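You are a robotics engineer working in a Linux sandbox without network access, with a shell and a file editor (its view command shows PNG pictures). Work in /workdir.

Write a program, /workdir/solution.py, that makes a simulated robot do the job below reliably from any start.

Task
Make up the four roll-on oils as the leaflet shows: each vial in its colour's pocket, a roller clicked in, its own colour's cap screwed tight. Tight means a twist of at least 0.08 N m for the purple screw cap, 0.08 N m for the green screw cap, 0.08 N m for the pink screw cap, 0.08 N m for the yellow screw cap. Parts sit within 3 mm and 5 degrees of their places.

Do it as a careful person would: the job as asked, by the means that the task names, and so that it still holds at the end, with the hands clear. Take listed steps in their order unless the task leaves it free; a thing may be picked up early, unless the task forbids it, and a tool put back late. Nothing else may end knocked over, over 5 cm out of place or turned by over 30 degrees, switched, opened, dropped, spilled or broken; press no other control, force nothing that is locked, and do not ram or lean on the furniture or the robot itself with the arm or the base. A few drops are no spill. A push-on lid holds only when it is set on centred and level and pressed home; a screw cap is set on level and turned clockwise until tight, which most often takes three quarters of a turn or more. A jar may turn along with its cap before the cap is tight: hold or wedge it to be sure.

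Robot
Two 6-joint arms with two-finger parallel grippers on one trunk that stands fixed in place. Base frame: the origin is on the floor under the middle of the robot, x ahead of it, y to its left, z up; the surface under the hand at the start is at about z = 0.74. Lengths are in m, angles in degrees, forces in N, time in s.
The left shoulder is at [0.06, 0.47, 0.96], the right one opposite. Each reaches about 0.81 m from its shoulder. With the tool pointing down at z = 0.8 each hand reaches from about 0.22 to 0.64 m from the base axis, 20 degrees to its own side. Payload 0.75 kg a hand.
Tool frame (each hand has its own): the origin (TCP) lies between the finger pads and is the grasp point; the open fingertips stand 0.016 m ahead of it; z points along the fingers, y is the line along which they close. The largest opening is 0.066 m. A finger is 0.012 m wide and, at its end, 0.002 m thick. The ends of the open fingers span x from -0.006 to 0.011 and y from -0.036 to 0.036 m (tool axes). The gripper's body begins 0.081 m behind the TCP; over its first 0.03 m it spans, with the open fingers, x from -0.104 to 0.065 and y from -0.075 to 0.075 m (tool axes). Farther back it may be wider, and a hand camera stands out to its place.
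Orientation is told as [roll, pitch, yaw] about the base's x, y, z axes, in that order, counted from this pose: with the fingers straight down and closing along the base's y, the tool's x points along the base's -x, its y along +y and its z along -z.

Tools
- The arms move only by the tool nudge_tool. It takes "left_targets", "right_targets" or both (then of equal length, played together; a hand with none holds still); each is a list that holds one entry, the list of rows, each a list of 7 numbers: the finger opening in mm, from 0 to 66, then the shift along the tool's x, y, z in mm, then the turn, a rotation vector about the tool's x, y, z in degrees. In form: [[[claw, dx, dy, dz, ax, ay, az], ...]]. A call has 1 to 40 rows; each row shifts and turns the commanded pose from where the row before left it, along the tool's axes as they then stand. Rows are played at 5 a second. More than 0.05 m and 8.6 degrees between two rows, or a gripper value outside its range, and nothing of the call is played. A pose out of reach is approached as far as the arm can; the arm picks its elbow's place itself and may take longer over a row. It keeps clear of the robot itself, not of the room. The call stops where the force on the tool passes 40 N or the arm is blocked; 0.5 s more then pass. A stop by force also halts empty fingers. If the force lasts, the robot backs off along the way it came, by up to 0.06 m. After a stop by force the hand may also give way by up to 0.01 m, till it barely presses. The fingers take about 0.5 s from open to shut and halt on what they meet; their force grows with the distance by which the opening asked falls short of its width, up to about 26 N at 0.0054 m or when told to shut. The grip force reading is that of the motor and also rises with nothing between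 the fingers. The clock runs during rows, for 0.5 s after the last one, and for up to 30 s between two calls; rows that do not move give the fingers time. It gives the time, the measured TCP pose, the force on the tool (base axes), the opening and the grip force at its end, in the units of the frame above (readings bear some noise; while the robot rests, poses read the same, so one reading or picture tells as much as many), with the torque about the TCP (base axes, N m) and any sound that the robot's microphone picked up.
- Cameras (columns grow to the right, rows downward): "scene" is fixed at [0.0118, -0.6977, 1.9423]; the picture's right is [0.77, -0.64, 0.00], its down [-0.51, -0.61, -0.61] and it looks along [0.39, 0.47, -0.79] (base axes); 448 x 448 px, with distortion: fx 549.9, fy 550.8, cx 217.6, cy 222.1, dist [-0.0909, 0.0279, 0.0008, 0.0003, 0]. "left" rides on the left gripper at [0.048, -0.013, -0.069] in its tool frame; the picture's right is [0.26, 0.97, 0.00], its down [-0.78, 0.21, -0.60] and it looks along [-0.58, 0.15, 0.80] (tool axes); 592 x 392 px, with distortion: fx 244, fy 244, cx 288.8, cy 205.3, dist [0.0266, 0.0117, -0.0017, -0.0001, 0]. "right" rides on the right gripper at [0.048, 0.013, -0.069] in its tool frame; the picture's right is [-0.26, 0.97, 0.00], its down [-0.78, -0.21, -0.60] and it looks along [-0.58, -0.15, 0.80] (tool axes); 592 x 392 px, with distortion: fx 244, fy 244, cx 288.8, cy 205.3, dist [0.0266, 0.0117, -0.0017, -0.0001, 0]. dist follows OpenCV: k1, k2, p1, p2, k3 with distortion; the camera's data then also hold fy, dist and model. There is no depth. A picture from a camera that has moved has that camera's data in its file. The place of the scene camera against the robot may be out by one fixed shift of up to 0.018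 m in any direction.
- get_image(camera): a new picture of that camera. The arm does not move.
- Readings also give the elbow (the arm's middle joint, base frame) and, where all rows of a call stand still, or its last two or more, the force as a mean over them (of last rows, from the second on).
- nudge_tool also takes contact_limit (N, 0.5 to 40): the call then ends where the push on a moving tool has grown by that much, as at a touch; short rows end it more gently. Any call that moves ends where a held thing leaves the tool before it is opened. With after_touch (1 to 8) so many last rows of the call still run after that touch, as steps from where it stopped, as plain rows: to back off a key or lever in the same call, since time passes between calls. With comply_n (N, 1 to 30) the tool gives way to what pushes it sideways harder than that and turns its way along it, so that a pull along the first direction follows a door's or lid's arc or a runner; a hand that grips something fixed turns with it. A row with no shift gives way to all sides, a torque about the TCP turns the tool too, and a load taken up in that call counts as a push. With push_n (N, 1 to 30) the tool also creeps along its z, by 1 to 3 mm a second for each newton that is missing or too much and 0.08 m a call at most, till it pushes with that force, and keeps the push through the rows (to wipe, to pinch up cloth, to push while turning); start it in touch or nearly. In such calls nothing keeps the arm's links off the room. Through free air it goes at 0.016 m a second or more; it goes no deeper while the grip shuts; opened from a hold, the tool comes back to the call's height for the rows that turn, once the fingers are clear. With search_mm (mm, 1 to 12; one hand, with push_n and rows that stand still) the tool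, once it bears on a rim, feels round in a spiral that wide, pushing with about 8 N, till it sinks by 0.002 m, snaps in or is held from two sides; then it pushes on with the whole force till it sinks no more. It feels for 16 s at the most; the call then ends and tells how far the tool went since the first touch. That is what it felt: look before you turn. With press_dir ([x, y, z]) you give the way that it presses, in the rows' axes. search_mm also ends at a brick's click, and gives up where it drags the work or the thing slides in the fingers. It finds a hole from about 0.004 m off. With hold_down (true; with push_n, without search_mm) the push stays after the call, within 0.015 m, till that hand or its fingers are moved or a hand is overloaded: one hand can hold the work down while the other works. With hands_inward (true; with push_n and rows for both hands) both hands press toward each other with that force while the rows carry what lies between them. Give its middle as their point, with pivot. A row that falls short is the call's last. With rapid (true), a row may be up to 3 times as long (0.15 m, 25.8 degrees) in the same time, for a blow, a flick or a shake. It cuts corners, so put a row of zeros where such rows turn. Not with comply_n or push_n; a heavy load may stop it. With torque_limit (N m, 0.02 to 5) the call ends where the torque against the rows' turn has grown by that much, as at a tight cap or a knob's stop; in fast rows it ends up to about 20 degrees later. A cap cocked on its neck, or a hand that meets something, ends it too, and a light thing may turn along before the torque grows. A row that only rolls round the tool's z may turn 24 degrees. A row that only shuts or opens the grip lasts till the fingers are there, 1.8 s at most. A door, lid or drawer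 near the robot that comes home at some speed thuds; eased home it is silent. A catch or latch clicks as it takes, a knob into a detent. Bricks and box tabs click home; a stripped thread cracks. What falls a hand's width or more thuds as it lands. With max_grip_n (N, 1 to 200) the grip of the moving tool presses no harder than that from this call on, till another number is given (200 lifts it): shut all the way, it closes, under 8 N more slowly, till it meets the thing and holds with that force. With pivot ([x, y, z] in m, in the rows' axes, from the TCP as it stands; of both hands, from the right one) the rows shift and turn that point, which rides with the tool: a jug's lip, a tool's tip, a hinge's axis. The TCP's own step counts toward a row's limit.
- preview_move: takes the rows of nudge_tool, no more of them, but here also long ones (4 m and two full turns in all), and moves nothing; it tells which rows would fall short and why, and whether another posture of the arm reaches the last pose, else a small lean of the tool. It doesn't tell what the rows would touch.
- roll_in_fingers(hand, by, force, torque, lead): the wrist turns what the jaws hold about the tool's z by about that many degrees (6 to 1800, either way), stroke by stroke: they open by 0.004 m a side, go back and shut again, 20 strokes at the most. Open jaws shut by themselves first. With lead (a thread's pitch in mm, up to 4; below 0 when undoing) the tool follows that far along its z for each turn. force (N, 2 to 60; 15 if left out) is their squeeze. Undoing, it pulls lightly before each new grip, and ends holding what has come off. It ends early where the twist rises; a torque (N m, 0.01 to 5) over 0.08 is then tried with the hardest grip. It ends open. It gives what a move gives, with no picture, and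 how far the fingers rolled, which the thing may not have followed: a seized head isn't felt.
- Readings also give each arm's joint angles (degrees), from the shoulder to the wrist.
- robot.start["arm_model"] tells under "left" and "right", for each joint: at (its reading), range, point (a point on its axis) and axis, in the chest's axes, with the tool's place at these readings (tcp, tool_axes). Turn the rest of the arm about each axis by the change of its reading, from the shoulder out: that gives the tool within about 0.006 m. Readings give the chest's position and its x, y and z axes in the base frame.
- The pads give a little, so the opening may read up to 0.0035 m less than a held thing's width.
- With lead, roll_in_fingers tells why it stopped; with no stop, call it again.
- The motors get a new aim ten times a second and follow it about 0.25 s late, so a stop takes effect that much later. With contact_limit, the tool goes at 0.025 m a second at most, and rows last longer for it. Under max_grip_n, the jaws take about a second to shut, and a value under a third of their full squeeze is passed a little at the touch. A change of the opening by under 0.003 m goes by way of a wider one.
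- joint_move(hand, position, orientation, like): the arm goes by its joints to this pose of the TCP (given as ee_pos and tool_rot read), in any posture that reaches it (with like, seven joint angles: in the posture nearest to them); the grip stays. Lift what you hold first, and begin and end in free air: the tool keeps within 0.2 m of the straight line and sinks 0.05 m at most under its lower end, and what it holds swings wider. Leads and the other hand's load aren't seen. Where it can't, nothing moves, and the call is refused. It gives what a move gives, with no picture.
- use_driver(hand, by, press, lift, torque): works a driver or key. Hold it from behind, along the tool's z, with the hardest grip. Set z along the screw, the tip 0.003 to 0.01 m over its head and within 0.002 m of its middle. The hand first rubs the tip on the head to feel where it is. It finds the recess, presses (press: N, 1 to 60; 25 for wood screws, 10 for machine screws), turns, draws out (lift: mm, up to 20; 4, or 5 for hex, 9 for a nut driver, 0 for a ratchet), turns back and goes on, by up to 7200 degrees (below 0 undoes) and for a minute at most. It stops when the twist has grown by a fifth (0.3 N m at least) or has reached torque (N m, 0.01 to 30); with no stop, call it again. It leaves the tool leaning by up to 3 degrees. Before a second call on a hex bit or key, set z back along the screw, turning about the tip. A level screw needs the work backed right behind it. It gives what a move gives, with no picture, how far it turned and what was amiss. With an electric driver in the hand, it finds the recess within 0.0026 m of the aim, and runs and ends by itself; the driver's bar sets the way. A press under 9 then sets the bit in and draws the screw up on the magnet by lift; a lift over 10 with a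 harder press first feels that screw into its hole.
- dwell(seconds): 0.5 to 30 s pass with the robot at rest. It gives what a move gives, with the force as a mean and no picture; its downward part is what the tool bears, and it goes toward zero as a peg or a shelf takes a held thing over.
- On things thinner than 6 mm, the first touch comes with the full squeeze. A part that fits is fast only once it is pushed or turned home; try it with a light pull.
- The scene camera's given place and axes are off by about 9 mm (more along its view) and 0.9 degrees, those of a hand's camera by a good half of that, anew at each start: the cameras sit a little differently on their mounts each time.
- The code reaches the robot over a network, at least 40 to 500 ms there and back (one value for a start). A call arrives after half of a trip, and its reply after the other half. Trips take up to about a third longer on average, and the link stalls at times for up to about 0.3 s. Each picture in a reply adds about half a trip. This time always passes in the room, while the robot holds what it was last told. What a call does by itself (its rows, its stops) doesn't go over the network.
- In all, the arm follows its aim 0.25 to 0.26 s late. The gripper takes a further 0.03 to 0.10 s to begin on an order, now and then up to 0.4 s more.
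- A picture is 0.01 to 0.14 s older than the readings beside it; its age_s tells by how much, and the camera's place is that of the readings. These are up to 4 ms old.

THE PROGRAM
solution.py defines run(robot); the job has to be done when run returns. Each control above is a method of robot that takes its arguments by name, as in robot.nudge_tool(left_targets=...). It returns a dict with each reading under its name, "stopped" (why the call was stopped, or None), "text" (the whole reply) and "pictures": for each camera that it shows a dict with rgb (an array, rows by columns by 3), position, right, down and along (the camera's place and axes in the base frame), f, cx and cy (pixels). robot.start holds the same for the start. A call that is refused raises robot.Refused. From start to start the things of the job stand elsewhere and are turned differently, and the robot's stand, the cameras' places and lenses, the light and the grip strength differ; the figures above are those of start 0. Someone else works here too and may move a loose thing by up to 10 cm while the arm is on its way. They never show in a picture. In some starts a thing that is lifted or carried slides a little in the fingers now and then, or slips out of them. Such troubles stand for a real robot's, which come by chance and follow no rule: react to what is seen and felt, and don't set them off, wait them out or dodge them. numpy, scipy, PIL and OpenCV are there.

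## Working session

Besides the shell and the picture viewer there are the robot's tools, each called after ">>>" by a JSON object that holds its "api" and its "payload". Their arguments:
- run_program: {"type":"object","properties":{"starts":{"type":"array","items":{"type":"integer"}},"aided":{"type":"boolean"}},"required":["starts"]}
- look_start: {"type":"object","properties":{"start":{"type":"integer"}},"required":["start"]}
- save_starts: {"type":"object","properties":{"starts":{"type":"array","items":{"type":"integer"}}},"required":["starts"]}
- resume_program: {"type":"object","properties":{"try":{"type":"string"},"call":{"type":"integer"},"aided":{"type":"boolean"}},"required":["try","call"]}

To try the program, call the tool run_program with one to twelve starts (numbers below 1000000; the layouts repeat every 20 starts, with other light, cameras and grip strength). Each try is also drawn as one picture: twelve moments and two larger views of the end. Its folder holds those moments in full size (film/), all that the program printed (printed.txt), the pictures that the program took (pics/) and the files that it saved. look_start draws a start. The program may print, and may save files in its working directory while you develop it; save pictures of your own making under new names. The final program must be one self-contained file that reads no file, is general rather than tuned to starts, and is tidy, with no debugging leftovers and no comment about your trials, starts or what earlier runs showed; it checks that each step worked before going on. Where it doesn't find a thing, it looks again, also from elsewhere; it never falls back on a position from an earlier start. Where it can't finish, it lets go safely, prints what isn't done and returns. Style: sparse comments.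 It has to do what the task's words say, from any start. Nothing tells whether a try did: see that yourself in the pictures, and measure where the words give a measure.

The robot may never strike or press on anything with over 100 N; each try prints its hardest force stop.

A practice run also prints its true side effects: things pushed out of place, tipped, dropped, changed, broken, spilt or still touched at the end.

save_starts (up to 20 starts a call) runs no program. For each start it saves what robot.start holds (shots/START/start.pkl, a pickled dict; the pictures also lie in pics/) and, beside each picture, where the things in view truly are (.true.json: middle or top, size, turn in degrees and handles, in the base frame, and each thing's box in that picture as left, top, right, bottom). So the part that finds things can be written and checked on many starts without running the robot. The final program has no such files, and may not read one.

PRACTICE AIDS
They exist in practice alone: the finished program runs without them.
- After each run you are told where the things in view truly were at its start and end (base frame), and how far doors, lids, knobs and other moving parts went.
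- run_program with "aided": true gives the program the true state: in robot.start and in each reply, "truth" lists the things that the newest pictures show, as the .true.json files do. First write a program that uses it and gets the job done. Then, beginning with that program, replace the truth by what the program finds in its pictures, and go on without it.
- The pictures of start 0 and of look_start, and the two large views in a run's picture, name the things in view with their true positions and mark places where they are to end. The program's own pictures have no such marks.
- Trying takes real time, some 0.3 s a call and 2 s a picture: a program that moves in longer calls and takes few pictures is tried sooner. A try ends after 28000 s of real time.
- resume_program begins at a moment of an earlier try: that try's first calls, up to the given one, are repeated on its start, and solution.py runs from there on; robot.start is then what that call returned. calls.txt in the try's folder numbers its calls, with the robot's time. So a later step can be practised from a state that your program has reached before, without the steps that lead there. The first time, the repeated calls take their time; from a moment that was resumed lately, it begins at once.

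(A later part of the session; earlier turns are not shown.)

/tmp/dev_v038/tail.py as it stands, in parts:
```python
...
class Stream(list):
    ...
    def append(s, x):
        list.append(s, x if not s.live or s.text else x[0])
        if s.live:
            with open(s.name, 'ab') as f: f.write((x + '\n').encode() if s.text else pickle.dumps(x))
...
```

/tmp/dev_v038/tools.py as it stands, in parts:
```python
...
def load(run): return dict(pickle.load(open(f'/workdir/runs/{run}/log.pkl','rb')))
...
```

```bash
cd /workdir; wc -l dev/p*.py; cat dev/p5_job.py
```

```text
  110 dev/p1_math.py
  198 dev/p2_shapes.py
  264 dev/p3_view.py
  269 dev/p4_arm.py
  595 dev/p5_job.py
 1436 total


# ---------------------------------------------------------------- the job

STROKE, TORQUE = 260 * DEG, 0.16
PATIENCE = 12
ROUND_ABOUT = [(0, 0), (-0.05, 0.1), (-0.05, -0.1), (-0.16, 0), (0.05, 0), (-0.2, 0.14), (-0.2, -0.14)]
RESTS = {"left": hand_pose([0.38, 0.33, 0.95], -20 * DEG), "right": hand_pose([0.38, -0.36, 0.95], 15 * DEG)}


def turned_near(shape, T, yaw):
    """The same upright part, with its x as near to that heading as its symmetry allows."""
    return upright(T[:3, 3], yaw + wrap(heading(T[:3, 0]) - yaw, shape.symmetry))


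def clearance(grasp, shape, others):
    """How far the open hand stays from these other parts on its way to a grasp."""
    points = np.vstack([apply(backed(grasp, back), hand_points(shape.opening)) for back in (0, 0.015, 0.03, 0.05)])
    gaps = [np.maximum(np.linalg.norm(points[:, :2] - T[:2, 3], axis=1) - 1.15 * shape.radius,
                       points[:, 2] - T[2, 3] - shape.height).min() for T in others]
    return min(gaps, default=1)


def dragged(block, point, goal):
    """Where the block ends when this point of it is pulled straight to the goal."""
    centre, yaw = block[:3, 3], heading(block[:3, 0])
    for left in range(20, 0, -1):
        lever = rot(Z * yaw) @ point
        pull = (goal - centre - lever) * [1, 1, 0] / left
        slide = (0.1 ** 2 * pull + lever * (lever @ pull)) / (0.1 ** 2 + lever @ lever)
        centre, yaw = centre + slide, yaw + (lever[0] * slide[1] - lever[1] * slide[0]) / 0.1 ** 2
    return upright(centre, yaw)


class Load:
    """A part in the fingers: how it sits there now, and how and where it was taken."""

    def __init__(self, arm, shape, part):
        self.shape, self.joints = shape, arm.joints
        self.held = self.taken = inv(arm.pose) @ part
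        self.misses = 0


class Job:
    def __init__(self, robot):
        self.left, self.right = Arm(robot, "left"), Arm(robot, "right")
        self.block = self.load = self.working = None
        self.awake, self.brought = set(), False
        self.vials, self.rollers, self.tight, self.caps = set(), set(), set(), {}
        self.retrying, self.chance = False, np.random.default_rng(0)

    def vary(self, size=None):
        """Nothing at first, but between -1 and 1 after a trouble, so that the next attempt differs."""
        return self.retrying * self.chance.uniform(-1, 1, size)

    # ------------------------------------------------------------ seeing

    def wake(self, arm):
        self.rest(arm)
        best = (0, arm.mount)
        for shift in (0, 0.05, -0.05):
            arm.move(shifted(RESTS[arm.side], X * shift))
            views = []
            for opening in (42 * MM, OPEN):
                arm.set_grip(opening)
                views.append(arm.look())
            best = max(best, calibrate_mount(views, arm.given_mount), key=lambda found: found[0])
            if best[0] > 0.8:
                break
        note("mount", arm.side, best[0], show(gap(arm.given_mount, best[1])))
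        arm.mount = best[1]
        self.awake.add(arm.side)

    def rest(self, arm):
        arm.travel(RESTS[arm.side])

    def seat(self, colour):
        return self.block @ pose(POCKETS[colour] - Z * POCKET_DEPTH)

    def fitted_parts(self):
        """The parts in the block, each with its place there."""
        parts = ([(VIAL, c, 0) for c in self.vials] + [(CAP, c, height) for c, height in self.caps.items()]
                 + [(ROLLER, c, VIAL_HEIGHT) for c in self.rollers - set(self.caps)])
        return [(shape, POCKETS[c] + Z * (height - POCKET_DEPTH)) for shape, c, height in parts]

    def mask(self, view, fitted=False):
        covers = [(shape, self.block @ pose(p)) for shape, p in self.fitted_parts()] if fitted else []
        return view.mask(covers + ([(self.load.shape, view.tool @ self.load.held)] if self.load else []))

    def stand(self, view, shape, fit, height, noise, mask):
        """Calibrates the arm on an upright thing and gives that thing's pose."""
        T = view.arm.calibrate(view, view.fit(shape, fit.pose, LOOSE, mask, (2, 2)), height, noise)
        return levelled(view.fit(shape, levelled(T, height), noise, mask, (2, 2), T).pose, height)

    def block_guesses(self, view, mask):
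        """Poses of the block that suit the colours of its labels, or of the vials in it."""
        guesses = []
        for height, offset in ((BLOCK_TOP, LABEL), (BLOCK_TOP + 18 * MM, np.zeros(3))):
            spots = {c: view.spots(c, height, 12 * MM, mask) for c in COLOURS}
            for first, second in itertools.combinations(COLOURS, 2):
                span = np.linalg.norm(POCKETS[second] - POCKETS[first])
                for a, b in itertools.product(spots[first], spots[second]):
                    if abs(np.linalg.norm(b - a) - span) < 0.012 + 0.1 * span:
                        T = upright((a + b) / 2, heading(b - a)) @ pose(-(POCKETS[first] + POCKETS[second]) / 2 - offset)
                        misses = [min([np.linalg.norm(p - apply(T, POCKETS[c] + offset)) for p in spots[c]] + [0.02])
                                  for c in COLOURS]
                        guesses.append((sum(misses), levelled(T, BLOCK_TOP)))
            if not self.vials:
                break
        return [T for _, T in sorted(guesses, key=lambda guess: guess[0])[:5]]

    def see_block(self, view):
        """Finds the block in a picture, where it was or anywhere else."""
        arm, mask, best = view.arm, self.mask(view), None

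        def shape(T):
            return Block(self.fitted_parts(), apply(inv(T), view.camera[:3, 3]))

        def guesses():
            if self.block is not None:
                yield self.block, 36
            yield from ((guess, 60) for guess in self.block_guesses(view, mask))

        for guess, hits in guesses():
            scatter, prior = (arm.prior(view, guess[:3, 3], k * 4, 1, 0.5, k * 2) for k in (1, 4))
            fit = view.search(shape(guess), guess, scatter, prior, mask)
            note("  block", hits, fit.hits, fit.seen, show(gap(guess, fit.pose)))
            stayed = guess is self.block and apart(guess, fit.pose) < 3 * MM
            if fit.good(hits, 0.42 if stayed else 0.56 if self.retrying else 0.64) and (best is None or fit.score > best.score):
                best = fit
            if best is not None and best.share > 0.78:
                break
        if best is None:
            mark(view, "no block", [], mask)
            return None
        self.block = self.stand(view, shape(best.pose), best, BLOCK_TOP, spread(20, 0.3, 0.1, 20), mask)
        mark(view, "block", [(shape(self.block), self.block)], mask)
        grey = view.median(apply(self.block, np.linspace([-0.1, 0.028, 0], [0.1, 0.028, 0], 40)), self.mask(view, True))
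        if grey is not None and not self.load and 30 < grey.min() and grey.max() < 235:
            arm.white = (arm.white * grey.mean() / grey).astype(np.float32)
        return self.block

    def see_again(self, view, shape, known, height):
        mask = self.mask(view, True)
        fit = next((fit for fit in view.sightings(shape, height, mask, 0.55, known) if apart(fit.pose, known) < 0.02), None)
        mark(view, shape.name, [(shape, fit.pose)] if fit else [], mask)
        if fit is None:
            raise Trouble(f"the {shape.name} is no longer where it was")
        if shape is ROLLER:
            height += PLUG * (fit.pose[2, 3] > height + PLUG / 2)
            T = view.fit(shape, levelled(fit.pose, height), spread(10, 0.7, 0.3, 1), mask, (2, 2), fit.pose, 0).pose
        else:
            T = self.stand(view, shape, fit, height, spread(20, 1.5, 0.7, 20 if shape is VIAL else 1), mask)
        return turned_near(shape, levelled(T, height), heading(known[:3, 0]))

    def see_held(self, view, above=-1.0):
        """Follows how the load sits in the fingers, where it may have slid down."""
        load, shape, mask = self.load, self.load.shape, view.mask()
        if view.opening < shape.width - 10 * MM:
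            raise Trouble(f"the {shape.name} has slipped out of the fingers")
        last, fits = view.tool @ load.held, []
        highest, radii = (last, (6, 4, 3, 2, 2)) if shape is VIAL else (view.tool @ load.taken, (3, 2, 2))
        guesses = [shifted(highest, -Z * drop) for drop in np.arange(0, shape.height / 2, 0.4 * shape.size)]
        for guess in sorted(guesses, key=lambda T: abs(T[2, 3] - last[2, 3])):
            fits.append(view.fit(shape, guess, view.in_hand(shape, guess), mask, radii, above=above))
            if fits[-1].share > 0.82:
                break
        best = max(fits, key=lambda fit: fit.score * (1.25 if abs(fit.pose[2, 3] - last[2, 3]) < 1.5 * MM else 1))
        note("  held", best.hits, best.seen, "SLID" if abs(best.pose[2, 3] - last[2, 3]) > 1.5 * MM else "", show(gap(load.taken, inv(view.tool) @ best.pose)), view.opening, truths(view.arm))
        mark(view, "held", [(shape, best.pose)], mask)
        if best.share < (0.3 if shape is ROLLER else 0.42):
            raise Trouble(f"the {shape.name} does not sit in the fingers as it should")
        load.held = inv(view.tool) @ best.pose
        return best.pose

    def see_vial_in(self, view, colour, play):
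        """The vial in its pocket, where it has a little play."""
        seat, mask = self.seat(colour), self.mask(view)
        fit = view.fit(VIAL, seat, spread(play, play, play, 2 * play), mask, (4, 3, 2, 2), above=POCKET_DEPTH + MM)
        note("  seated", colour, fit.hits, fit.seen, show(gap(seat, fit.pose)))
        mark(view, "seated", [(VIAL, fit.pose)], mask)
        return fit

    def see_cap_on(self, view, colour):
        if self.see_block(view) is None:
            raise Trouble("the block is not to be seen")
        guess, mask = shifted(self.seat(colour), Z * self.caps[colour]), view.mask()
        fit = view.search(CAP, guess, spread(1, 3, 1, 1), spread(1.5, 5, 2, 1), mask)
        note("  cap on", fit.hits, fit.seen, show(gap(self.seat(colour), fit.pose))[:5], truths(view.arm))
        mark(view, "cap on", [(CAP, fit.pose)], mask)
        if not fit.good(30, 0.6):
            return None
        self.caps[colour] = fit.pose[2, 3] - self.seat(colour)[2, 3]
        return fit.pose

    def overview(self, arm, p, tilt):
        """Takes a picture of this place on the table from a pose that the arm reaches."""
        for tilt in np.arange(tilt, 50 * DEG, 6 * DEG):
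            T = hand_pose(p, arm.facing(p), tilt) @ pose([0.015, 0, -0.16])
            if arm.spare_reach(T) > 0.02:
                break
        arm.grip = 0 if self.load else OPEN
        arm.travel(arm.lifted(T))
        return arm.look()

    def seek(self, arm, see, place, name, tilt=12 * DEG):
        """Looks for a thing at this place, then round about it."""
        for offset in ROUND_ABOUT:
            p = np.r_[np.add(place, offset) + 0.03 * self.vary(2), BLOCK_TOP]
            found = see(self.overview(arm, p, tilt)) if p[0] > 0.27 else None
            if found is not None:
                return found
        raise Missing(f"no {name} is to be seen")

    def find_block(self, arm):
        self.seek(arm, self.see_block, Block.area if self.block is None else self.block[:2, 3], "block")

    # ------------------------------------------------------------ fetching and carrying

    def grasp(self, arm, shape, part):
        return arm.reaching(apply(part, Z * shape.grip_height), heading(part[:3, 0]), shape.tilt, shape.grip_point)

    def choose(self, view, shape, count):
        """Of so many loose parts, the one that the hand has room for and that is nearest."""
        arm, mask, options = view.arm, self.mask(view, True), []
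        fits = view.sightings(shape, shape.floor, mask, 0.68 if self.retrying else 0.76)
        parts = [levelled(fit.pose, shape.floor) for fit in itertools.islice(fits, count)]
        mark(view, "choose", [(shape, T) for T in parts], mask)
        for T, turn in itertools.product(parts, shape.turns):
            part = turned_near(shape, T, arm.facing(T[:3, 3]) + turn)
            grasp = self.grasp(arm, shape, part)
            if grasp is not None:
                room = clearance(grasp, shape, [other for other in parts if other is not T])
                effort = np.linalg.norm(T[:3, 3] - arm.chain.shoulder) + 0.2 * abs(turn) + 0.08 * self.vary()
                options.append((min(room, 5 * MM) - 0.005 * effort, part))
        note("choose", shape.name, [round(1000 * float(r), 1) for r, T in sorted(options, key=lambda o: -o[0])[:5]], len(parts), count)
        return max(options, key=lambda option: option[0])[1] if options else None

    def fetch(self, arm, shape, colours):
        """Goes up to a part in stages, looking at each as it may be moved, and lifts it. Gives its colour."""
        part = self.seek(arm, lambda view: self.choose(view, shape, len(colours)), shape.area, shape.name,
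                         max(shape.tilt, 12 * DEG))
        arm.grip = shape.opening
        far, height, misfits = 0.045 + shape.height / 3, shape.floor, np.zeros(len(COLOURS))
        for back in (far, far / 2, 0, 0):
            T = self.grasp(arm, shape, raised(part, height))
            if T is None:
                raise Trouble(f"the {shape.name} is out of reach")
            if back == far:
                arm.travel(backed(T, back))
            elif back:
                arm.move(backed(T, back), pace=15 * MM)
            elif shape is ROLLER:
                arm.settle(backed(T, 0.008))
                arm.move(shifted(T, -Z * 3.5 * MM), pace=3 * MM, learn=False)
                arm.relax()
                height = apply(arm.pose, finger_corners(arm.opening, 1)[0])[2]
            else:
                arm.settle(T, pace=6 * MM, within=1.2 * MM)
            view = arm.look()
            before, part = part, self.see_again(view, shape, part, height)
            note("  near", back, show(gap(before, part)))
            if apart(before, part) > 5 * MM + back / 6:
                raise Trouble(f"the {shape.name} has been moved")
            if shape is not ROLLER:
                misfits += view.colour_misfits(shape, part, self.mask(view, True))
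            if not back and apart(before, part) < 2 * MM:
                break
        colour = min(colours, key=lambda c: (misfits[COLOURS.index(c)], COLOURS.index(c)))
        note("colour", colour, misfits, truths(arm))
        if shape is not ROLLER and not misfits.any():
            raise Trouble(f"the colour of the {shape.name} is not to be seen")
        if part[2, 3] > height + PLUG / 2:
            note("RETRY on plug")
            arm.settle(shifted(arm.pose, Z * (PLUG + MM)))
        load = Load(arm, shape, part)
        load.held[1, 3] -= apply(load.held, Z * shape.grip_height)[1]
        arm.set_grip(0, 6)
        note("grip", arm.opening, arm.reading("gripper_force"), show(gap(DOWN4, load.held)), truths(arm))
        if not -4 * MM < arm.opening - shape.width < 2 * MM:
< truncated lines 287-291 >
...) > 7 * MM:
            raise Trouble(f"the {shape.name} has slid in the fingers")
        return colour

    def carry(self, arm, goal, heights):
        """Brings the load to just over its goal, looking at both on the way down. Gives the hand's pose for the goal."""
        load = self.load
        aside = np.r_[self.chance.uniform(-0.7, 0.7, 2) * MM * min(load.misses, 2), 0]
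        load.misses += 1
        for attempt in range(6):
            self.retrying |= attempt > 0
            if self.spare_room(self.block) < 0:
                raise Trouble("the block is out of reach")
            ahead = 0.03 - 0.14 * np.tan(lean_of(load.held))
            arm.travel(arm.within_reach(goal(None) @ pose([ahead, 0, heights[0]]) @ inv(load.held)), pace=25 * MM)
            for height in heights:
                if height != heights[0]:
                    arm.move(shifted(T, Z * height), pace=8 * MM)
                view, before = arm.look(), self.block
                self.see_held(view)
                if self.see_block(view) is None:
                    self.find_block(arm)
                    break
                T = arm.drawn_in(shifted(goal(view), aside) @ inv(load.held), load.shape.undershoot)
                note("over", height, show(gap(shifted(T, Z * height), arm.pose)), truths(arm))
                if apart(before, self.block) > 5 * MM + height / 6:
                    note("MOVED block", show(gap(before, self.block)))
                    break
            else:
                arm.settle(shifted(T, Z * height), within=0.9 * MM)
                return T
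        raise Trouble("the block does not stay in one place")

    def release(self, arm):
        arm.relax()
        arm.set_grip(arm.opening + 14 * MM)
        self.load = None

    def put_back(self, arm):
        load = self.load
        if load and arm.opening > load.shape.width - 10 * MM:
            T = arm.true_pose(load.joints) @ load.taken @ inv(load.held)
            if apart(arm.pose, T) > 0.03:
                arm.travel(shifted(T, Z * 0.03), pace=20 * MM)
            for attempt in range(8 if load.shape is ROLLER else 0):
                aim = shifted(T, np.r_[self.vary(2) * attempt * 0.4 * MM, 0])
                arm.settle(shifted(aim, Z * (PLUG + 3 * MM)))
                arm.move(shifted(aim, Z * 3 * MM), pace=2 * MM, learn=False)
                if arm.pose[2, 3] < T[2, 3] + 6 * MM:
                    return
            arm.settle(shifted(T, Z * (4 * MM + PLUG * (load.shape is ROLLER))))
            arm.move(shifted(arm.pose, -Z * 5 * MM), pace=3 * MM, learn=False)

    def withdraw(self, arm):
        if arm.grip == 0 and arm.opening > 3 * MM:
            self.release(arm)
        self.load = None
        T = arm.within_reach(backed(arm.pose, 0.04))
        arm.move(T, arm.lifted(T), pace=15 * MM, learn=False)

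    # ------------------------------------------------------------ the block

    def spare_room(self, block):
        """By how much a block that stands there is within reach for what is left to do."""
        spare = [1]
        for colour, pocket in POCKETS.items():
            p = apply(block, pocket)
            if colour not in self.vials:
                spare.append(self.left.spare_reach(hand_pose(p + Z * 0.06, heading(block[:3, 1]), VIAL.tilt)))
            if colour not in self.tight:
                spare.append(self.right.spare_reach(hand_pose(p + Z * 0.09, 0)))
        return min(spare)

    def poking(self, p):
        return self.right.reaching(p, self.right.facing(p), 4 * DEG, FINGERTIP)

    def plan_drag(self):
        options = []
        for colour in [c for c in COLOURS if c not in self.vials]:
            if self.poking(apply(self.block, POCKETS[colour])) is not None:
                for x, y in itertools.product(np.arange(0.24, 0.5, 0.01), np.arange(-0.2, 0.05, 0.01)):
                    goal = np.array([x, y, BLOCK_TOP])
                    end = dragged(self.block, POCKETS[colour], goal)
                    if apply(end, Block.corners)[:, 0].min() > 0.212 and np.hypot(x, y) > 0.28:
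                        options.append((self.spare_room(end), colour, goal))
        return max(options, key=lambda option: option[0], default=(-1, None, None))

    def bring_block(self, arm):
        """Slides the block by one of its pockets to where both arms can work on it."""
        for _ in range(5):
            spare = self.spare_room(self.block)
            note("block at", self.block[:2, 3], heading(self.block[:3, 0]) / DEG, "spare", spare)
            if spare > 0.035:
                break
            better, colour, goal = self.plan_drag()
            note("drag", better, colour, goal)
            if better < spare + 0.01:
                break
            start = apply(self.block, POCKETS[colour])
            arm.grip = OPEN
            arm.travel(backed(self.poking(start), 0.05))
            if self.see_block(arm.look()) is None:
                self.find_block(arm)
                continue
            before, start = start, apply(self.block, POCKETS[colour])
            if np.linalg.norm(start - before) > 0.02 or self.poking(start - Z * 12 * MM) is None:
                continue
            arm.set_grip(0)
            arm.settle(backed(self.poking(start), 0.008), pace=10 * MM, within=1.5 * MM)
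            start, goal = start - Z * 12 * MM, goal - Z * 12 * MM
            arm.move(self.poking(start), pace=5 * MM, learn=False)
            ahead = goal + unit(goal - start) * 8 * MM
            stops = np.linspace(start, ahead, int(np.linalg.norm(goal - start) / 0.04) + 2)[1:]
            arm.haul([self.poking(p) for p in [*stops, ahead]])
            self.block = dragged(self.block, POCKETS[colour], apply(arm.pose, FINGERTIP))
            arm.move(backed(arm.pose, 0.05), pace=10 * MM, learn=False)
            arm.set_grip(OPEN)
            self.find_block(arm)
        if self.spare_room(self.block) < 0.005:
            raise Missing("the block could not be brought within reach")
        self.brought = True

    # ------------------------------------------------------------ vials, rollers and caps

    def put_vial(self, arm):
        colour = self.fetch(arm, VIAL, set(COLOURS) - self.vials)

        def mouth(view):
            return self.block @ pose(POCKETS[colour], rot(Z * np.pi / 2))

        for _ in range(4):
            T = self.carry(arm, mouth, (0.06, 0.025, 0.005))
            arm.move(shifted(T, -Z * (POCKET_DEPTH + MM)), pace=3 * MM, learn=False)
            note("in", show(gap(shifted(T, -Z * POCKET_DEPTH), arm.pose)), arm.reading("contact_force"), truths(arm))
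            arm.relax()
            if self.see_held(arm.look(), POCKET_DEPTH + MM)[2, 3] < BLOCK_TOP - 9 * MM:
                break
            note("RETRY vial")
        else:
            raise Trouble(f"the {colour} vial does not go into its pocket")
        self.release(arm)
        self.vials.add(colour)
        arm.move(backed(arm.pose, 0.06), pace=10 * MM)
        view = arm.look()
        if self.see_block(view) is None or self.see_vial_in(view, colour, 1).share < 0.55:
            self.vials.remove(colour)
            raise Trouble(f"the {colour} vial does not stand in its pocket")

    def neck(self, colour, view):
        p = apply(self.seat(colour) if view is None else self.see_vial_in(view, colour, 0.4).pose, Z * VIAL_HEIGHT)
        return upright(p, self.right.facing(p))

    def click(self, arm, rim):
        """Presses the roller in, harder each time, and lets go when it has clicked. Tells whether it stays so."""
        for force in (8, 14, 20, 26, 20, 26):
            if arm.pose[2, 3] > rim:
                break
            arm.press(force)
            note("press", force, 1000 * (arm.pose[2, 3] - rim), arm.reading("mean force"), truths(arm))
            if "snap" in arm.sounds:
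                arm.press(3)
                arm.set_grip(arm.opening + 14 * MM)
                if "pop" not in arm.sounds.split("snap")[-1]:
                    return True
                note("RETRY pop")
                arm.sounds = ""
                arm.set_grip(0)
        return False

    def put_roller(self, arm):
        colour = self.fetch(arm, ROLLER, set(COLOURS) - self.rollers)
        for _ in range(6):
            T = self.carry(arm, functools.partial(self.neck, colour), (0.045, 0.022, 0.013))
            arm.sounds = ""
            arm.move(shifted(T, Z * 2 * MM), pace=2 * MM, learn=False)
            note("in", show(gap(T, arm.pose)), arm.reading("contact_force"), truths(arm))
            if self.click(arm, T[2, 3] + 6.5 * MM):
                break
            note("RETRY roller")
        else:
            raise Trouble(f"the roller does not click into the {colour} vial")
        self.rollers.add(colour)
        self.load = None
        arm.move(shifted(arm.pose, Z * 0.025), pace=8 * MM, learn=False)

    def put_cap(self, arm):
        colour = self.fetch(arm, CAP, set(COLOURS) - set(self.caps))
        for _ in range(3):
            T = self.carry(arm, functools.partial(self.neck, colour), (0.045, 0.028, 0.017))
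            arm.move(shifted(T, -Z * 6 * MM), pace=3 * MM, learn=False)
            note("on", show(gap(T, arm.pose)), arm.reading("contact_force"), truths(arm))
            if arm.pose[2, 3] < T[2, 3] + 3 * MM:
                break
            note("RETRY cap")
        else:
            raise Trouble(f"the {colour} cap does not go over the roller")
        self.release(arm)
        self.caps[colour] = CAP_LOOSE

    def round_cap(self, arm, cap, turn):
        return hand_pose(apply(cap, Z * CAP.grip_height), arm.facing(cap[:3, 3]) + turn)

    def grip_cap(self, arm, colour, turn):
        """Takes hold of a cap on its vial, with the wrist wound by this angle."""
        cap = shifted(self.seat(colour), Z * self.caps[colour])
        arm.grip = CAP.opening
        arm.move(self.round_cap(arm, cap, 0), self.round_cap(arm, cap, turn), pace=36 * MM, learn=False)
        cap = self.see_cap_on(arm.look(), colour)
        if cap is None:
            raise Trouble(f"the {colour} cap is not between the fingers")
        arm.settle(self.round_cap(arm, cap, turn), within=0.7 * MM)
        arm.set_grip(0, 5)
        if not -4 * MM < arm.opening - CAP.width < 2 * MM:
            raise Trouble(f"the fingers have not closed on the {colour} cap")
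        arm.press(3, max(0, self.caps[colour] - CAP_LOOSE))
        self.caps[colour] = min(self.caps[colour], CAP_LOOSE)

    def stroke(self, arm, colour):
        """Turns a cap clockwise as far as the wrist goes, slowly near the end. Tells whether it has gone stiff."""
        wound = STROKE / 2 * (1 - 0.5 * abs(self.vary()))
        self.grip_cap(arm, colour, wound)
        slack = (self.caps[colour] - CAP_TIGHT) / PITCH * 2 * np.pi - 150 * DEG
        turned, torques = 0, [0, 0]
        while turned < wound + STROKE / 2 and np.mean(torques[-2:]) < TORQUE:
            step = (4 if torques[-1] > TORQUE / 2 else 44 if turned + 60 * DEG < slack else 9) * DEG
            torques.append(arm.twist(step))
            turned += step
        note("stroke", turned / DEG, np.array(torques), arm.opening, truths(arm))
        self.caps[colour] -= PITCH * turned / (2 * np.pi)
        self.release(arm)
        return np.mean(torques[-2:]) >= TORQUE

    def screw_cap(self, arm):
        colour = min(set(self.caps) - self.tight)
        T = self.round_cap(arm, shifted(self.seat(colour), Z * self.caps[colour]), 0)
        if np.linalg.norm(T[:3, 3] - arm.pose[:3, 3]) > 0.02:
            arm.grip = CAP.opening
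            arm.travel(shifted(T, Z * 0.035))
            if self.see_cap_on(arm.look(), colour) is None:
                del self.caps[colour]
                raise Trouble(f"the {colour} cap is not on its vial")
        for _ in range(7):
            if self.stroke(arm, colour):
                arm.move(hand_pose(arm.pose[:3, 3] + Z * 0.02, arm.facing(T[:3, 3])), learn=False)
                if self.see_cap_on(arm.look(), colour) is None:
                    raise Trouble(f"the {colour} cap is not to be seen")
                if self.caps[colour] < CAP_TIGHT + 1.8 * MM:
                    self.tight.add(colour)
                    return
                note("RETRY cocked")
                self.grip_cap(arm, colour, -STROKE / 2)
                for _ in range(6):
                    arm.twist(-STROKE / 6)
                self.release(arm)
        raise Trouble(f"the {colour} cap does not tighten")

    # ------------------------------------------------------------ the whole

    def next_step(self):
        steps = ((self.left, self.wake, "left" not in self.awake),
                 (self.right, self.wake, "right" not in self.awake),
                 (self.right, self.bring_block, len(self.tight) < 4 and not (self.brought and self.spare_room(self.block) > 0)),
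                 (self.left, self.put_vial, len(self.vials) < 4),
                 (self.right, self.put_roller, len(self.rollers) < 4),
                 (self.right, self.screw_cap, len(self.tight) < len(self.caps)),
                 (self.right, self.put_cap, len(self.caps) < 4))
        return next(((arm, step) for arm, step, work in steps if work), None)

    def carefully(self, arm, *steps):
        for step in steps:
            try:
                arm.resync()
                step(arm)
            except Trouble as trouble:
                print(trouble)
                note("TROUBLE2", trouble)

    def do(self):
        troubles = collections.Counter()
        while self.next_step() and max(troubles.values(), default=0) < PATIENCE:
            arm, step = self.next_step()
            note("checkpoint", checkpoint(self, "%s%d" % (step.__name__, BASE + len(REC))))
            if self.working not in (None, arm):
                self.carefully(self.working, self.rest)
                self.working = None
            try:
                arm.resync()
                if self.working is None and step != self.wake:
                    self.working = arm
                    self.find_block(arm)
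                elif step == self.bring_block:
                    self.find_block(arm)
                step(arm)
                self.retrying = False
            except Trouble as trouble:
                self.retrying = True
                print(trouble)
                note("TROUBLE", step.__name__, trouble, truths(arm))
                troubles[step.__name__] += 4 if isinstance(trouble, Missing) else 1
                self.carefully(arm, self.put_back, self.withdraw)
        if self.working:
            self.carefully(self.working, self.rest)
        for colour in COLOURS:
            for done, what in ((self.vials, "vial is not in its pocket"), (self.rollers, "vial has no roller"),
                               (self.tight, "cap is not screwed tight")):
                if colour not in done:
                    print(f"not done: the {colour} {what}")


def run(robot):
    Job(robot).do()
```

```bash
cd /workdir; grep -v -e calibrate -e '^\.' -e haul runs/038_start1052/notes.txt | awk '$1>=535 && $1<=580' | cut -c1-200; sed -n 284,294p dev/p5_job.py; grep -v -e calibrate -e '^\.' runs/038_start1030/notes.txt | awk '$1>=205 && $1<=225' | cut -c1-200
```

```text
  535   block 36 361 396 [ 0.32  1.22 -0.14 -0.07 -0.31  0.16]
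  535   cap on 83 86 [ 0.01 -0.07 61.04 -0.41  0.5 ] lemon oi[272, -137, 788]/-143/0 roller b[272, -137, 827]/-48/0 yellow s[272, -137, 828]/-42/0
  535 checkpoint ('put_cap535', 535)
  538    part cap [ 544. -310.  748.] 86 86 [-0.05 -0.67 -2.5  -0.37  0.06 -0.12]
  538 choose cap [2.2, 1.8, 1.8, 1.4, 1.4] 1 1
  540    part cap [ 543.95 -310.67  748.  ] 78 86 [-1.45 -1.07 -1.36  0.1   0.53  0.17]
  540   near 0.055 [ 0.23 -1.17  0.    0.    0.    0.  ]
  542    part cap [ 544.18 -311.83  748.  ] 74 86 [-0.18 -0.01 -0.08  0.01  0.04  0.09]
  542   near 0.0275 [-0.11  0.11  0.    0.    0.   -0.  ]
  544    part cap [ 544.07 -311.73  748.  ] 77 86 [-0.13 -0.21  0.47 -0.12 -0.17 -0.32]
  544   near 0 [-0.46 -0.2   0.    0.    0.   -0.  ]
  544 colour green [1.2  0.06 1.27 1.5 ] green sc[545, -312, 763]/-90/0
  545 grip 0.0213 32.9 [ 0.23  0.   20.34 -0.01 -0.13 -0.05] green sc[545, -312, 763]/-90/0
  547   held 32 37  [-0.6  -0.02 -1.24 -0.09 -0.3  -0.11] 0.0213 green sc[545, -312, 782]/-90/0
  549   held 13 36  [-0.19  0.48 -0.14  0.   -0.02  0.05] 0.0213 green sc[372, -50, 883]/-55/1
  549 TROUBLE put_cap the cap does not sit in the fingers as it should green sc[372, -50, 883]/-55/1
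  561 checkpoint ('put_cap561', 561)
  564    part cap [ 548. -310.  748.] 86 86 [-2.06 -1.32 -0.5  -0.03 -0.07 -0.02]
  564 choose cap [2.2, 2.0, 1.7, 1.3, 1.3] 1 1
  566    part cap [ 545.94 -311.32  748.  ] 78 86 [-1.41 -0.4  -0.1  -0.41 -0.03 -0.11]
  566   near 0.055 [-1.52  0.49  0.    0.    0.   -0.  ]
  568    part cap [ 544.42 -310.82  748.  ] 74 86 [-0.08 -0.32 -0.47  0.1   0.05  0.1 ]
  568   near 0.0275 [-0.04 -0.5   0.    0.    0.   -0.  ]
  570    part cap [ 544.38 -311.32  748.  ] 81 86 [-0.32  0.12  1.13  0.21 -0.53  0.17]
  570   near 0 [-1.44 -0.22  0.    0.    0.   -0.  ]
  570 colour green [1.21 0.08 1.28 1.51] green sc[546, -312, 763]/-89/0
  571 grip 0.0216 32.5 [ 1.02 -0.02 22.9   0.06 -0.3   0.23] green sc[546, -312, 763]/-89/0
  573   held 37 38  [ 0.4  -0.02  0.4   0.03  0.42 -0.02] 0.0216 green sc[546, -312, 780]/-89/0
  575   held 38 38  [ 0.37 -0.03  0.4  -0.06  0.33  0.01] 0.0216 green sc[375, -50, 886]/-53/0
  575   block 36 149 169 [-0.33  1.23 -0.53  0.32  0.29  0.25]
  575   seated green 57 61 [ 0.2  -0.13 -0.12  0.11 -0.21 -0.04]
  575 over 0.045 [18.34 22.21  1.88 -0.37 -0.3   0.33] green sc[375, -50, 886]/-53/0
  577   held 38 38  [ 0.31 -0.06  0.45  0.05  0.17  0.05] 0.0216 mint oil[357, -71, 788]/-142/0 green sc[357, -71, 865]/-54/1 roller b[357, -71, 827]/-42/0
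  577   block 36 128 161 [-0.54 -0.2   0.83 -0.19 -0.19 -0.02]
  577   seated green 72 88 [ 0.02 -0.19 -0.08 -0.1   0.35  0.25]
  577 over 0.028 [ 0.73  0.37 -2.44  0.22 -0.09 -0.46] mint oil[357, -71, 788]/-142/0 green sc[357, -71, 865]/-54/1 roller b[357, -71, 827]/-42/0
  579   held 35 38  [ 0.48 -0.02  0.42 -0.07  0.45  0.02] 0.0216 mint oil[357, -71, 788]/-142/0 green sc[355, -72, 857]/-53/0 roller b[357, -71, 827]/-42/0
  579   block 36 123 150 [ 0.01  0.21  0.41 -0.19  0.   -0.03]
  579   seated green 64 82 [-0.04 -0.16 -0.04  0.01  0.37  0.27]
  579 over 0.017 [-1.61 -0.78 -0.08 -0.29  0.24  0.26] mint oil[357, -71, 788]/-142/0 green sc[355, -72, 857]/-53/0 roller b[357, -71, 827]/-42/0
        self.see_held(arm.look())
        if shape is not ROLLER and np.linalg.norm(load.held[:3, 3] - load.taken[:3, 3]) > 7 * MM:
            raise Trouble(f"the {shape.name} has slid in the fingers")
        return colour

    def carry(self, arm, goal, heights):
        """Brings the load to just over its goal, looking at both on the way down. Gives the hand's pose for the goal."""
        load = self.load
        aside = np.r_[self.chance.uniform(-0.7, 0.7, 2) * MM * min(load.misses, 2), 0]
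        load.misses += 1
        for attempt in range(6):
  205 grip 0.0137 33.1 [ 7.69  0.   15.77 -0.01 10.62  0.27] roller b[595, -406, 765]/-94/1
  207   held 45 53  [ 0.17 -0.2   0.59 -0.97  0.42  0.22] 0.0137 roller b[595, -406, 787]/-94/1
  209   held 36 52  [ 0.5  -0.04 -0.22 -0.35 -1.13  0.1 ] 0.0137 mint oil[361, -68, 788]/-165/0 roller b[365, -68, 872]/-48/1
  209   block 36 117 149 [ 0.01  0.69  0.09 -0.34 -0.65 -0.18]
  209   seated green 54 90 [-0.4   0.24 -0.3   0.09  0.37  0.51]
  209 over 0.045 [ 4.42 -0.25  0.31  1.18 -0.62 -0.9 ] mint oil[361, -68, 788]/-165/0 roller b[365, -68, 872]/-48/1
  211   held 43 52  [ 0.48 -0.05  0.18 -0.47 -1.33  0.12] 0.0137 mint oil[361, -68, 788]/-165/0 roller b[361, -68, 848]/-47/1
  211   block 36 108 133 [ 0.26 -0.49 -0.09 -0.04 -0.07 -0.08]
  211   seated green 57 86 [-0.26  0.21 -0.17  0.08  0.37 -0.1 ]
  211 over 0.022 [ 0.37  0.75 -0.69  0.2   0.09  0.07] mint oil[361, -68, 788]/-165/0 roller b[361, -68, 848]/-47/1
  213   held 43 52  [ 0.49 -0.07  0.2  -0.47 -1.36  0.13] 0.0137 mint oil[361, -68, 788]/-165/0 roller b[361, -67, 840]/-47/1
  213   block 36 103 130 [ 0.02 -0.09  0.12 -0.39 -0.05 -0.06]
  213   seated green 50 85 [-0.31  0.42 -0.21 -0.03  0.46  0.35]
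  213 over 0.013 [ 0.96  0.77 -0.1   0.44 -0.02  0.05] mint oil[361, -68, 788]/-165/0 roller b[361, -67, 840]/-47/1
  215 in [ 0.21  1.3   6.81  0.36 -0.1  -0.03] [-0.1 -0.3  0.1] mint oil[361, -67, 788]/-164/1 roller b[361, -66, 834]/-47/1
  215 RETRY roller
  217   held 42 52  [ 0.49  0.02 -0.16 -0.34 -1.14  0.14] 0.0137 mint oil[361, -68, 788]/-164/0 roller b[364, -63, 870]/-47/1
  217   block 36 105 129 [-0.54  0.75 -0.13  0.51  0.2   0.21]
  217   seated green 24 47 [-0.25  0.52 -0.14 -0.17 -0.12  0.46]
  217 over 0.045 [ 4.3   3.99 -2.05 -0.77  0.36 -0.43] mint oil[361, -68, 788]/-164/0 roller b[364, -63, 870]/-47/1
  219   held 42 52  [ 0.45 -0.08  0.24 -0.49 -1.25  0.13] 0.0137 mint oil[361, -68, 788]/-164/0 roller b[361, -66, 848]/-47/1
  219   block 36 109 134 [ 0.6  -0.37 -0.03  0.08  0.25 -0.01]
  219   seated green 55 87 [-0.23  0.14 -0.24  0.09  0.38  0.33]
  219 over 0.022 [-0.03  2.21 -1.41  0.04  0.17  0.53] mint oil[361, -68, 788]/-164/0 roller b[361, -66, 848]/-47/1
  221   held 40 52  [ 0.49 -0.04  0.14 -0.5  -1.23  0.15] 0.0137 mint oil[361, -68, 788]/-164/0 roller b[363, -68, 841]/-47/1
  221   block 36 106 132 [-0.03 -0.08 -0.05 -0.09  0.08  0.03]
  221   seated green 50 84 [-0.19  0.27 -0.26 -0.1   0.35  0.15]
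  221 over 0.013 [ 1.65 -0.69  0.73 -0.02  0.1  -0.07] mint oil[361, -68, 788]/-164/0 roller b[363, -68, 841]/-47/1
  224 in [-0.58  0.43  1.19 -0.12  0.23  0.04] [ 0.5 -0.3 -0.8] mint oil[361, -67, 788]/-164/1 roller b[361, -67, 828]/-47/1
  225 press 8 -5.491 [-0.95 -1.45  1.23] mint oil[361, -68, 788]/-165/1 roller b[361, -67, 828]/-47/1
```

```bash
cd /workdir; cat dev/p3_view.py
```

```text
# ---------------------------------------------------------------- pictures

class Lens:
    def __init__(self, picture):
        self.focal = np.array([picture["f"], picture.get("fy", picture["f"])])
        self.centre = np.array([picture["cx"], picture["cy"]])
        self.dist = np.array(picture.get("dist", np.zeros(5)), float)

    def project(self, points):
        x, y = np.moveaxis(np.clip(points[..., :2] / np.maximum(points[..., 2:], 1e-4), -9, 9), -1, 0)
        k1, k2, p1, p2, k3 = self.dist
        r2 = x * x + y * y
        gain = 1 + r2 * (k1 + r2 * (k2 + r2 * k3))
        return np.stack([x * gain + 2 * p1 * x * y + p2 * (r2 + 2 * x * x),
                         y * gain + 2 * p2 * x * y + p1 * (r2 + 2 * y * y)], -1) * self.focal + self.centre

    def slopes(self, points):
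        at = self.project(points)
        return at, np.stack([self.project(points + d * 1e-5) - at for d in (X, Y, Z)], -1) / 1e-5


def sample(image, at):
    flat = at.reshape(-1, 2).astype(np.float32)
    padded = np.vstack([flat, np.zeros((-len(flat) % 256, 2), np.float32)]).reshape(-1, 256, 2)
    values = cv2.remap(image, padded, None, cv2.INTER_LINEAR, borderMode=cv2.BORDER_REPLICATE)
    return values.reshape(-1, *image.shape[2:])[:len(flat)].reshape(*at.shape[:-1], *image.shape[2:])


def camera_pose(picture):
    u, _, v = np.linalg.svd(np.stack([picture["right"], picture["down"], picture["along"]], 1))
    return pose(picture["position"], u @ v)


def spread(shift, height, tilt, yaw):
    """Standard deviations of a pose (mm, degrees) as an information matrix."""
    return np.diag(np.r_[np.array([shift, shift, height]) * MM, np.array([tilt, tilt, yaw]) * DEG] ** -2.0)


LOOSE = spread(15, 15, 8, 15)
PLAY_IN_HAND = np.array([0.35 * MM, 0.3 * MM, 0.6 * MM, 0.7 * DEG, 1.1 * DEG, DEG])
HUES = {"purple": (283, 38), "green": (125, 45), "pink": (337, 30), "yellow": (50, 16)}
PAINTS, WOOD = np.array([[0.48, 0.3, 0.64], [0.22, 0.55, 0.21], [0.9, 0.56, 0.7], [0.93, 0.81, 0.08]]), 0.74


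def tint(rgb, colour):
    """How much each pixel looks like this colour, from 0 to 1."""
    if colour == "white":
        return rgb.min(-1) / (rgb.max(-1) + 10)
    if colour == "dark":
        return 1 - rgb[..., 1] / 255
    hue, saturation, value = np.moveaxis(cv2.cvtColor(rgb / 255, cv2.COLOR_RGB2HSV), 2, 0)
    middle, width = HUES[colour]
    bounds = {"pink": (0.08, 0.2, 0.55, 0.75), "yellow": (0.55, 0.8, 2, 3)}.get(colour, (0.12, 0.3, 2, 3))
    return (np.exp(-(wrap(hue - middle, 360) / width) ** 4) * np.interp(saturation, bounds, [0, 1, 1, 0])
            * np.interp(value, [0.1, 0.22], [0, 1])).astype(np.float32)


class Fit:
    def __init__(self, T, hits, seen, information):
        self.pose, self.hits, self.seen, self.information = T, hits, seen, information
        self.share = hits / max(seen, 1)
        self.score = hits * self.share

    def good(self, hits, share):
        return self.hits >= hits and self.share >= share


class View:
    """A hand camera's picture. All places are in the base frame as the calibrated arm sees it."""
    EDGE_NOISE = 0.7

    def __init__(self, arm, picture, joints, opening):
        self.arm, self.joints, self.opening = arm, joints, opening
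        self.lens = Lens(picture)
        balanced = np.minimum(picture["rgb"].astype(np.float32) * arm.white, 255 * arm.white.min())
        self.image = cv2.GaussianBlur(balanced, (0, 0), 0.7)
        self.glare = 0.93 * 255 * arm.white.min()
        self.size = np.array(self.image.shape[1::-1])

    @property
    def tool(self):
        return self.arm.true_pose(self.joints)

    @property
    def camera(self):
        return self.tool @ self.arm.mount

    def project(self, points):
        return self.lens.project(apply(inv(self.camera), points))

    def in_hand(self, shape, T):
        """The play of a held part along and about the tool's axes, as information on its pose."""
        R, lever = self.tool[:3, :3], T[:3, 3] - apply(self.tool, shape.grip_point)
        A = np.block([[R, -skew(lever) @ R], [np.zeros((3, 3)), R]]) * PLAY_IN_HAND
        return np.linalg.inv(A @ A.T)

    def mask(self, covers=()):
        """Where the fingers, or the solids of these (shape, pose) pairs, hide the scene."""
        mask = np.zeros(self.image.shape[:2], np.uint8)
        to_camera = inv(self.arm.mount)
        clouds = []
        for side in (-1, 1):
            near, far, root, back, brace = finger_corners(self.opening, side)
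            knuckle = np.array([[21, 0, -28], [21, 0, -50], [-20, 0, -60]]) * MM + Y * side * (self.opening / 2 + 8 * MM)
            clouds += [apply(to_camera, [near, far, far + (root - far) * 1.4, near + (back - near) * 1.6, brace]),
                       apply(to_camera, np.vstack([knuckle, knuckle + Y * side * 50 * MM]))]
        clouds += [apply(inv(self.camera) @ T, s) for shape, T in covers for s in shape.solids]
        for cloud in clouds:
            cloud = cloud[cloud[:, 2] > 5 * MM]
            if len(cloud) > 2:
                cloud[:, :2] = np.clip(cloud[:, :2], -1.6 * cloud[:, 2:], 1.6 * cloud[:, 2:])
                cv2.fillConvexPoly(mask, cv2.convexHull(self.lens.project(cloud).round().astype(np.int32)), 1)
        return cv2.dilate(mask, np.ones((5, 5), np.uint8))

    def free(self, at, mask):
        inside = ((at > 2) & (at < self.size - 3)).all(-1)
        pixel = np.clip(at, 0, self.size - 1).round().astype(int)
        return inside & (mask[pixel[..., 1], pixel[..., 0]] == 0)

    def match(self, model, T, radius, mask):
        """Seeks each model edge across its picture. T takes the model to the camera."""
        points, R = apply(T, model[:, :3]), T[:3, :3]
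        at, slopes = self.lens.slopes(points)
        along = unit(np.einsum("nij,nj->ni", slopes, model[:, 3:6] @ R.T))
        normal = along[:, ::-1] * [-1, 1]
        normal *= np.sign(np.einsum("ni,nij,nj->n", normal, slopes, model[:, 6:9] @ R.T) + 1e-12)[:, None]
        seen = self.free(at, mask) & (points[:, 2] > 15 * MM)
        steps = np.arange(-radius - 1, radius + 1.01, 0.5)
        across = at[:, None] + steps[:, None] * normal[:, None]
        profile = sum(sample(self.image, across + k * along[:, None]) for k in (-1, 0, 1)) / 3
        seen &= profile[:, np.abs(steps) < 3].min((1, 2)) < self.glare
        change, steps = profile[:, 2:] - profile[:, :-2], steps[1:-1]
        size, expected = np.linalg.norm(change, axis=2), np.einsum("nsc,nc->ns", change, model[:, 9:])
        strength = size * np.clip(np.where(model[:, 9:].any(1)[:, None], 3 * expected / (size + 1e-6), 1), 0, 1)
        peak = (strength[:, 1:-1] >= strength[:, 2:]) & (strength[:, 1:-1] > strength[:, :-2])
        peak &= self.free(across[:, 2:-2], mask)
        best = (peak * np.sqrt(strength[:, 1:-1]) * np.exp(-0.5 * (steps[1:-1] / radius) ** 2)).argmax(1) + 1
        rows = np.arange(len(best))
        a, b, c = (strength[rows, best + k] for k in (-1, 0, 1))
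        offset = steps[best] + 0.5 * np.clip(0.5 * (a - c) / np.minimum(a - 2 * b + c, -1e-6), -1, 1)
        found = seen & peak[rows, best - 1] & (b > 4)
        return offset, np.einsum("ni,nij->nj", normal, slopes), found, seen

    def fit(self, shape, guess, prior, mask, radii=(6, 4, 3, 2, 2), start=None, above=-1.0):
        """Fits a shape's pose to the picture's edges. Its edges under the height above are hidden."""
        camera = self.camera
        T = guess if start is None else start
        for radius in radii:
            model = shape.edges(apply(inv(T), camera[:3, 3]))
            model = model[model[:, 2] > above - 1e-6]
            if len(model) < 6:
                return Fit(guess, 0, 0, np.zeros((6, 6)))
            offset, slope, found, seen = self.match(model, inv(camera) @ T, radius, mask)
            slope = slope[found] @ camera[:3, :3].T
            J = np.hstack([slope, np.cross(model[found, :3] @ T[:3, :3].T, slope)])
            step, back, offset = np.zeros(6), gap(T, guess), offset[found]
            for width in (2.0, 1.0, 1.0, 1.0):
                weight = 1 / (1 + ((offset - J @ step) / (width * max(0.5, radius / 4))) ** 2) / self.EDGE_NOISE ** 2
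                information = J.T @ (J * weight[:, None])
                step = np.linalg.solve(information + prior, J.T @ (weight * offset) + prior @ back)
            T = stepped(T, step)
        return Fit(T, int((np.abs(offset - J @ step) < 0.8).sum()), int(seen.sum()), information)

    def search(self, shape, guess, scatter, prior, mask, tries=6, above=-1.0, enough=0.85):
        """The best fit from several beginnings round the guess."""
        distance = np.linalg.norm(guess[:3, 3] - self.camera[:3, 3])
        widest = min(30, max(5, shape.size * self.lens.focal[0] / max(distance, 0.05)))
        radii = [*np.geomspace(widest, 2, int(np.log(widest / 2) / 0.38) + 2).round(), 2]
        steps = np.random.default_rng(0).normal(size=(tries, 6)) @ np.linalg.cholesky(np.linalg.inv(scatter)).T
        best = self.fit(shape, guess, prior, mask, (4, 3, 2, 2), above=above)
        margin = 1.15
        for step in [np.zeros(6), *steps]:
            if best.good(25, enough):
                break
            fit = self.fit(shape, guess, prior, mask, radii, stepped(guess, step), above)
            if fit.score > best.score * margin:
                best, margin = fit, 1
        return best

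    def spots(self, colour, height, radius, mask, count=4):
        """Places at this height over the table where the picture has blobs of that colour and size."""
        cell = 2 * MM
        grid = np.stack([*np.meshgrid(np.arange(0.15, 0.72, cell), np.arange(-0.7, 0.6, cell))], -1)
        grid = np.dstack([grid, np.full(grid.shape[:2], height)])
        local = apply(inv(self.camera), grid)
        at = self.lens.project(local)
        free = (self.free(at, mask) & (local[..., 2] > 0.03) & (local[..., 2] < 0.45)).astype(np.float32)
        plane = sample(tint(self.image, colour), at) * free
        inner, outer = (cv2.GaussianBlur(plane, (0, 0), k * radius / cell)
                        / (cv2.GaussianBlur(free, (0, 0), k * radius / cell) + 0.05) for k in (0.7, 1.8))
        score = (inner - outer) * free
        peaks = np.argwhere((score == cv2.dilate(score, np.ones((9, 9), np.uint8))) & (score > 0.04))
        return [grid[i, j] for i, j in sorted(peaks, key=lambda ij: -score[tuple(ij)])[:count]]

    def median(self, points, mask):
        at = self.project(points)
        at = at[self.free(at, mask)]
        return np.median(sample(self.image, at), 0) if len(at) > 3 else None

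    def colour_misfits(self, shape, T, mask):
        """How unlike each of the four colours a part looks."""
        paint, backdrop = (apply(T, points) for points in shape.swatches(apply(inv(T), self.camera[:3, 3])))
        rgb, light = self.median(paint, mask), self.median(backdrop, mask | self.mask([(shape, T)] * (shape is CAP)))
        if rgb is None or light is None:
            return np.zeros(len(COLOURS))
        miss = np.sqrt(rgb / (1 + (light if shape is VIAL else light[0] / WOOD))) - np.sqrt(PAINTS)
        return np.linalg.norm(miss - 0.5 * miss.mean(1, keepdims=True), axis=1)

    def sightings(self, shape, height, mask, share, known=None):
        """Fits of the upright parts of this shape, beginning where one was seen before."""
        def beginnings():
            if known is not None:
                yield known[:3, 3], [heading(known[:3, 0])]
            for colour, level, depth in shape.blobs:
                for p in self.spots(colour, height + level * MM, shape.radius, mask, 8 if shape is ROLLER else 4):
                    yield p + unit((p - self.camera[:3, 3]) * [1, 1, 0]) * depth * MM, np.arange(0, shape.symmetry, 31 * DEG)

        found, free = [], 1 + 0.2 * shape.symmetry / DEG
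        for p, yaws in beginnings():
            p = np.r_[p[:2], height]
            scatter, prior = self.arm.prior(self, p, 3, 1, 0.5, free / 4), self.arm.prior(self, p, 12, 3, 0.5, free)
            for guess in (upright(p, yaw) for yaw in yaws):
                if all(apart(guess, T) > 1.3 * shape.radius for T in found):
                    fit = self.search(shape, guess, scatter, prior, mask, 3, above=0)
                    note("   part", shape.name, p * 1000, fit.hits, fit.seen, show(gap(guess, fit.pose)))
                    if fit.good(36, share) and all(apart(fit.pose, T) > 1.3 * shape.radius for T in found):
                        found.append(fit.pose)
                        yield fit


def calibrate_mount(views, nominal):
    """The camera's true pose on the hand, from where it sees the fingers at several openings."""
    prior = spread(6, 6, 0.7, 0.7)
    best = (0, nominal)
    for dx in (0, -5, 5, -10, 10):
        for dy in (0, -4, 4, -8, 8):
            mount, slack = shifted(nominal, np.array([dx, dy, 0]) * MM), np.zeros(len(views))
            for radius in (12, 8, 5, 3, 2, 2):
                rows, offsets, count = [], [], 0
                for k, view in enumerate(views):
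                    model = finger_edges(view.opening + slack[k])
                    clear = np.zeros(view.image.shape[:2], np.uint8)
                    offset, slope, found, seen = view.match(model, inv(mount), radius, clear)
                    slope = slope @ mount[:3, :3].T
                    widen = np.outer(slope[:, 1] * np.sign(model[:, 1]) / 2, np.eye(len(views))[k])
                    rows.append(np.hstack([-slope, -np.cross(model[:, :3] - mount[:3, 3], slope), widen])[found])
                    offsets.append(offset[found])
                    count += seen.sum()
                J, offset = np.vstack(rows), np.concatenate(offsets)
                held = np.diag(np.r_[np.diag(prior), np.full(len(views), (0.12 * MM) ** -2)])
                step = np.zeros(J.shape[1])
                for _ in range(4):
                    weight = 1 / (1 + ((offset - J @ step) / max(0.4, radius / 4)) ** 2) / 0.4 ** 2
                    step = np.linalg.solve(J.T @ (J * weight[:, None]) + held,
                                           J.T @ (weight * offset) + held @ np.r_[gap(mount, nominal), -slack])
                mount, slack = stepped(mount, step[:6]), slack + step[6:]
            share = (np.abs(offset - J @ step) < 0.7).sum() / count
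            if share > best[0]:
                best = (share, mount)
            if share > 0.9:
                return best
    return best
```

```bash
cd /workdir; python3 dev/mk.py '038_start1052' '^(547|549|573|575).*held' 2 1.5; ls runs/038_start1052 | head; sed -n 1,30p dev/mk.py
```

```text
0
calls.txt
film
film.png
marks.pk
notes.txt
pics
printed.txt
rec.pk
solution.py
states.pkl
import sys,pickle,cv2,numpy as np,re,glob
sys.path.insert(0,'/workdir/dev')
from mont import mont
def stream(f):
    out=[]
    try:
        with open(f,'rb') as h:
            while True: out.append(pickle.load(h))
    except Exception: return out
# mk.py run pattern cols scale [x0 y0 x1 y1]
ims=[];lab=[]
for run in sorted(glob.glob('/workdir/runs/'+sys.argv[1])):
    for n,b in stream(run+'/marks.pk'):
        if re.search(sys.argv[2],n):
            i=cv2.imdecode(np.frombuffer(b,np.uint8),1)
            if len(sys.argv)>5:
                x0,y0,x1,y1=[2*int(a) for a in sys.argv[5:9]]; i=i[y0:y1,x0:x1]
            ims.append(i); lab.append(run.split('start')[-1]+' '+n[:-4])
print(len(ims)); mont(ims[:36],'/workdir/my/a.png',int(sys.argv[3]),float(sys.argv[4]),lab)Traceback (most recent call last):
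  File "/workdir/dev/mk.py", line 19, in <module>
    print(len(ims)); mont(ims[:36],'/workdir/my/a.png',int(sys.argv[3]),float(sys.argv[4]),lab)
                     ~~~~^^^^^^^^^^^^^^^^^^^^^^^^^^^^^^^^^^^^^^^^^^^^^^^^^^^^^^^^^^^^^^^^^^^^^^
  File "/workdir/dev/mont.py", line 4, in mont
    h=max(i.shape[0] for i in ims); w=max(i.shape[1] for i in ims)
ValueError: max() iterable argument is empty
```

```bash
cd /workdir; python3 - <<'E'
import pickle
out=[]
with open('runs/038_start1052/marks.pk','rb') as h:
    try:
        while True: out.append(pickle.load(h)[0])
    except Exception: pass
print([n for n in out if '54' in n or '57' in n])
E
```

```text
['m0057_11_held.jpg', 'm0057_12_block.jpg', 'm0134_54_block.jpg', 'm0140_57_held.jpg', 'm0254_114_held.jpg', 'm0254_115_block.jpg', 'm0254_116_seated.jpg', 'm0357_140_cap.jpg', 'm0378_154_cap_on.jpg', 'm0413_157_block.jpg', 'm0457_164_cap.jpg', 'm0540_184_cap.jpg', 'm0542_185_cap.jpg', 'm0544_186_cap.jpg', 'm0547_187_held.jpg', 'm0549_188_held.jpg', 'm0570_192_cap.jpg', 'm0573_193_held.jpg', 'm0575_194_held.jpg', 'm0575_195_block.jpg', 'm0575_196_seated.jpg', 'm0577_197_held.jpg', 'm0577_198_block.jpg', 'm0577_199_seated.jpg', 'm0579_200_held.jpg', 'm0579_201_block.jpg', 'm0579_202_seated.jpg']
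```

```bash
cd /workdir; python3 dev/mk.py '038_start1052' 'm0(547|549|573|575).*held' 2 1.0 190 60 410 280
```

```text
4
```

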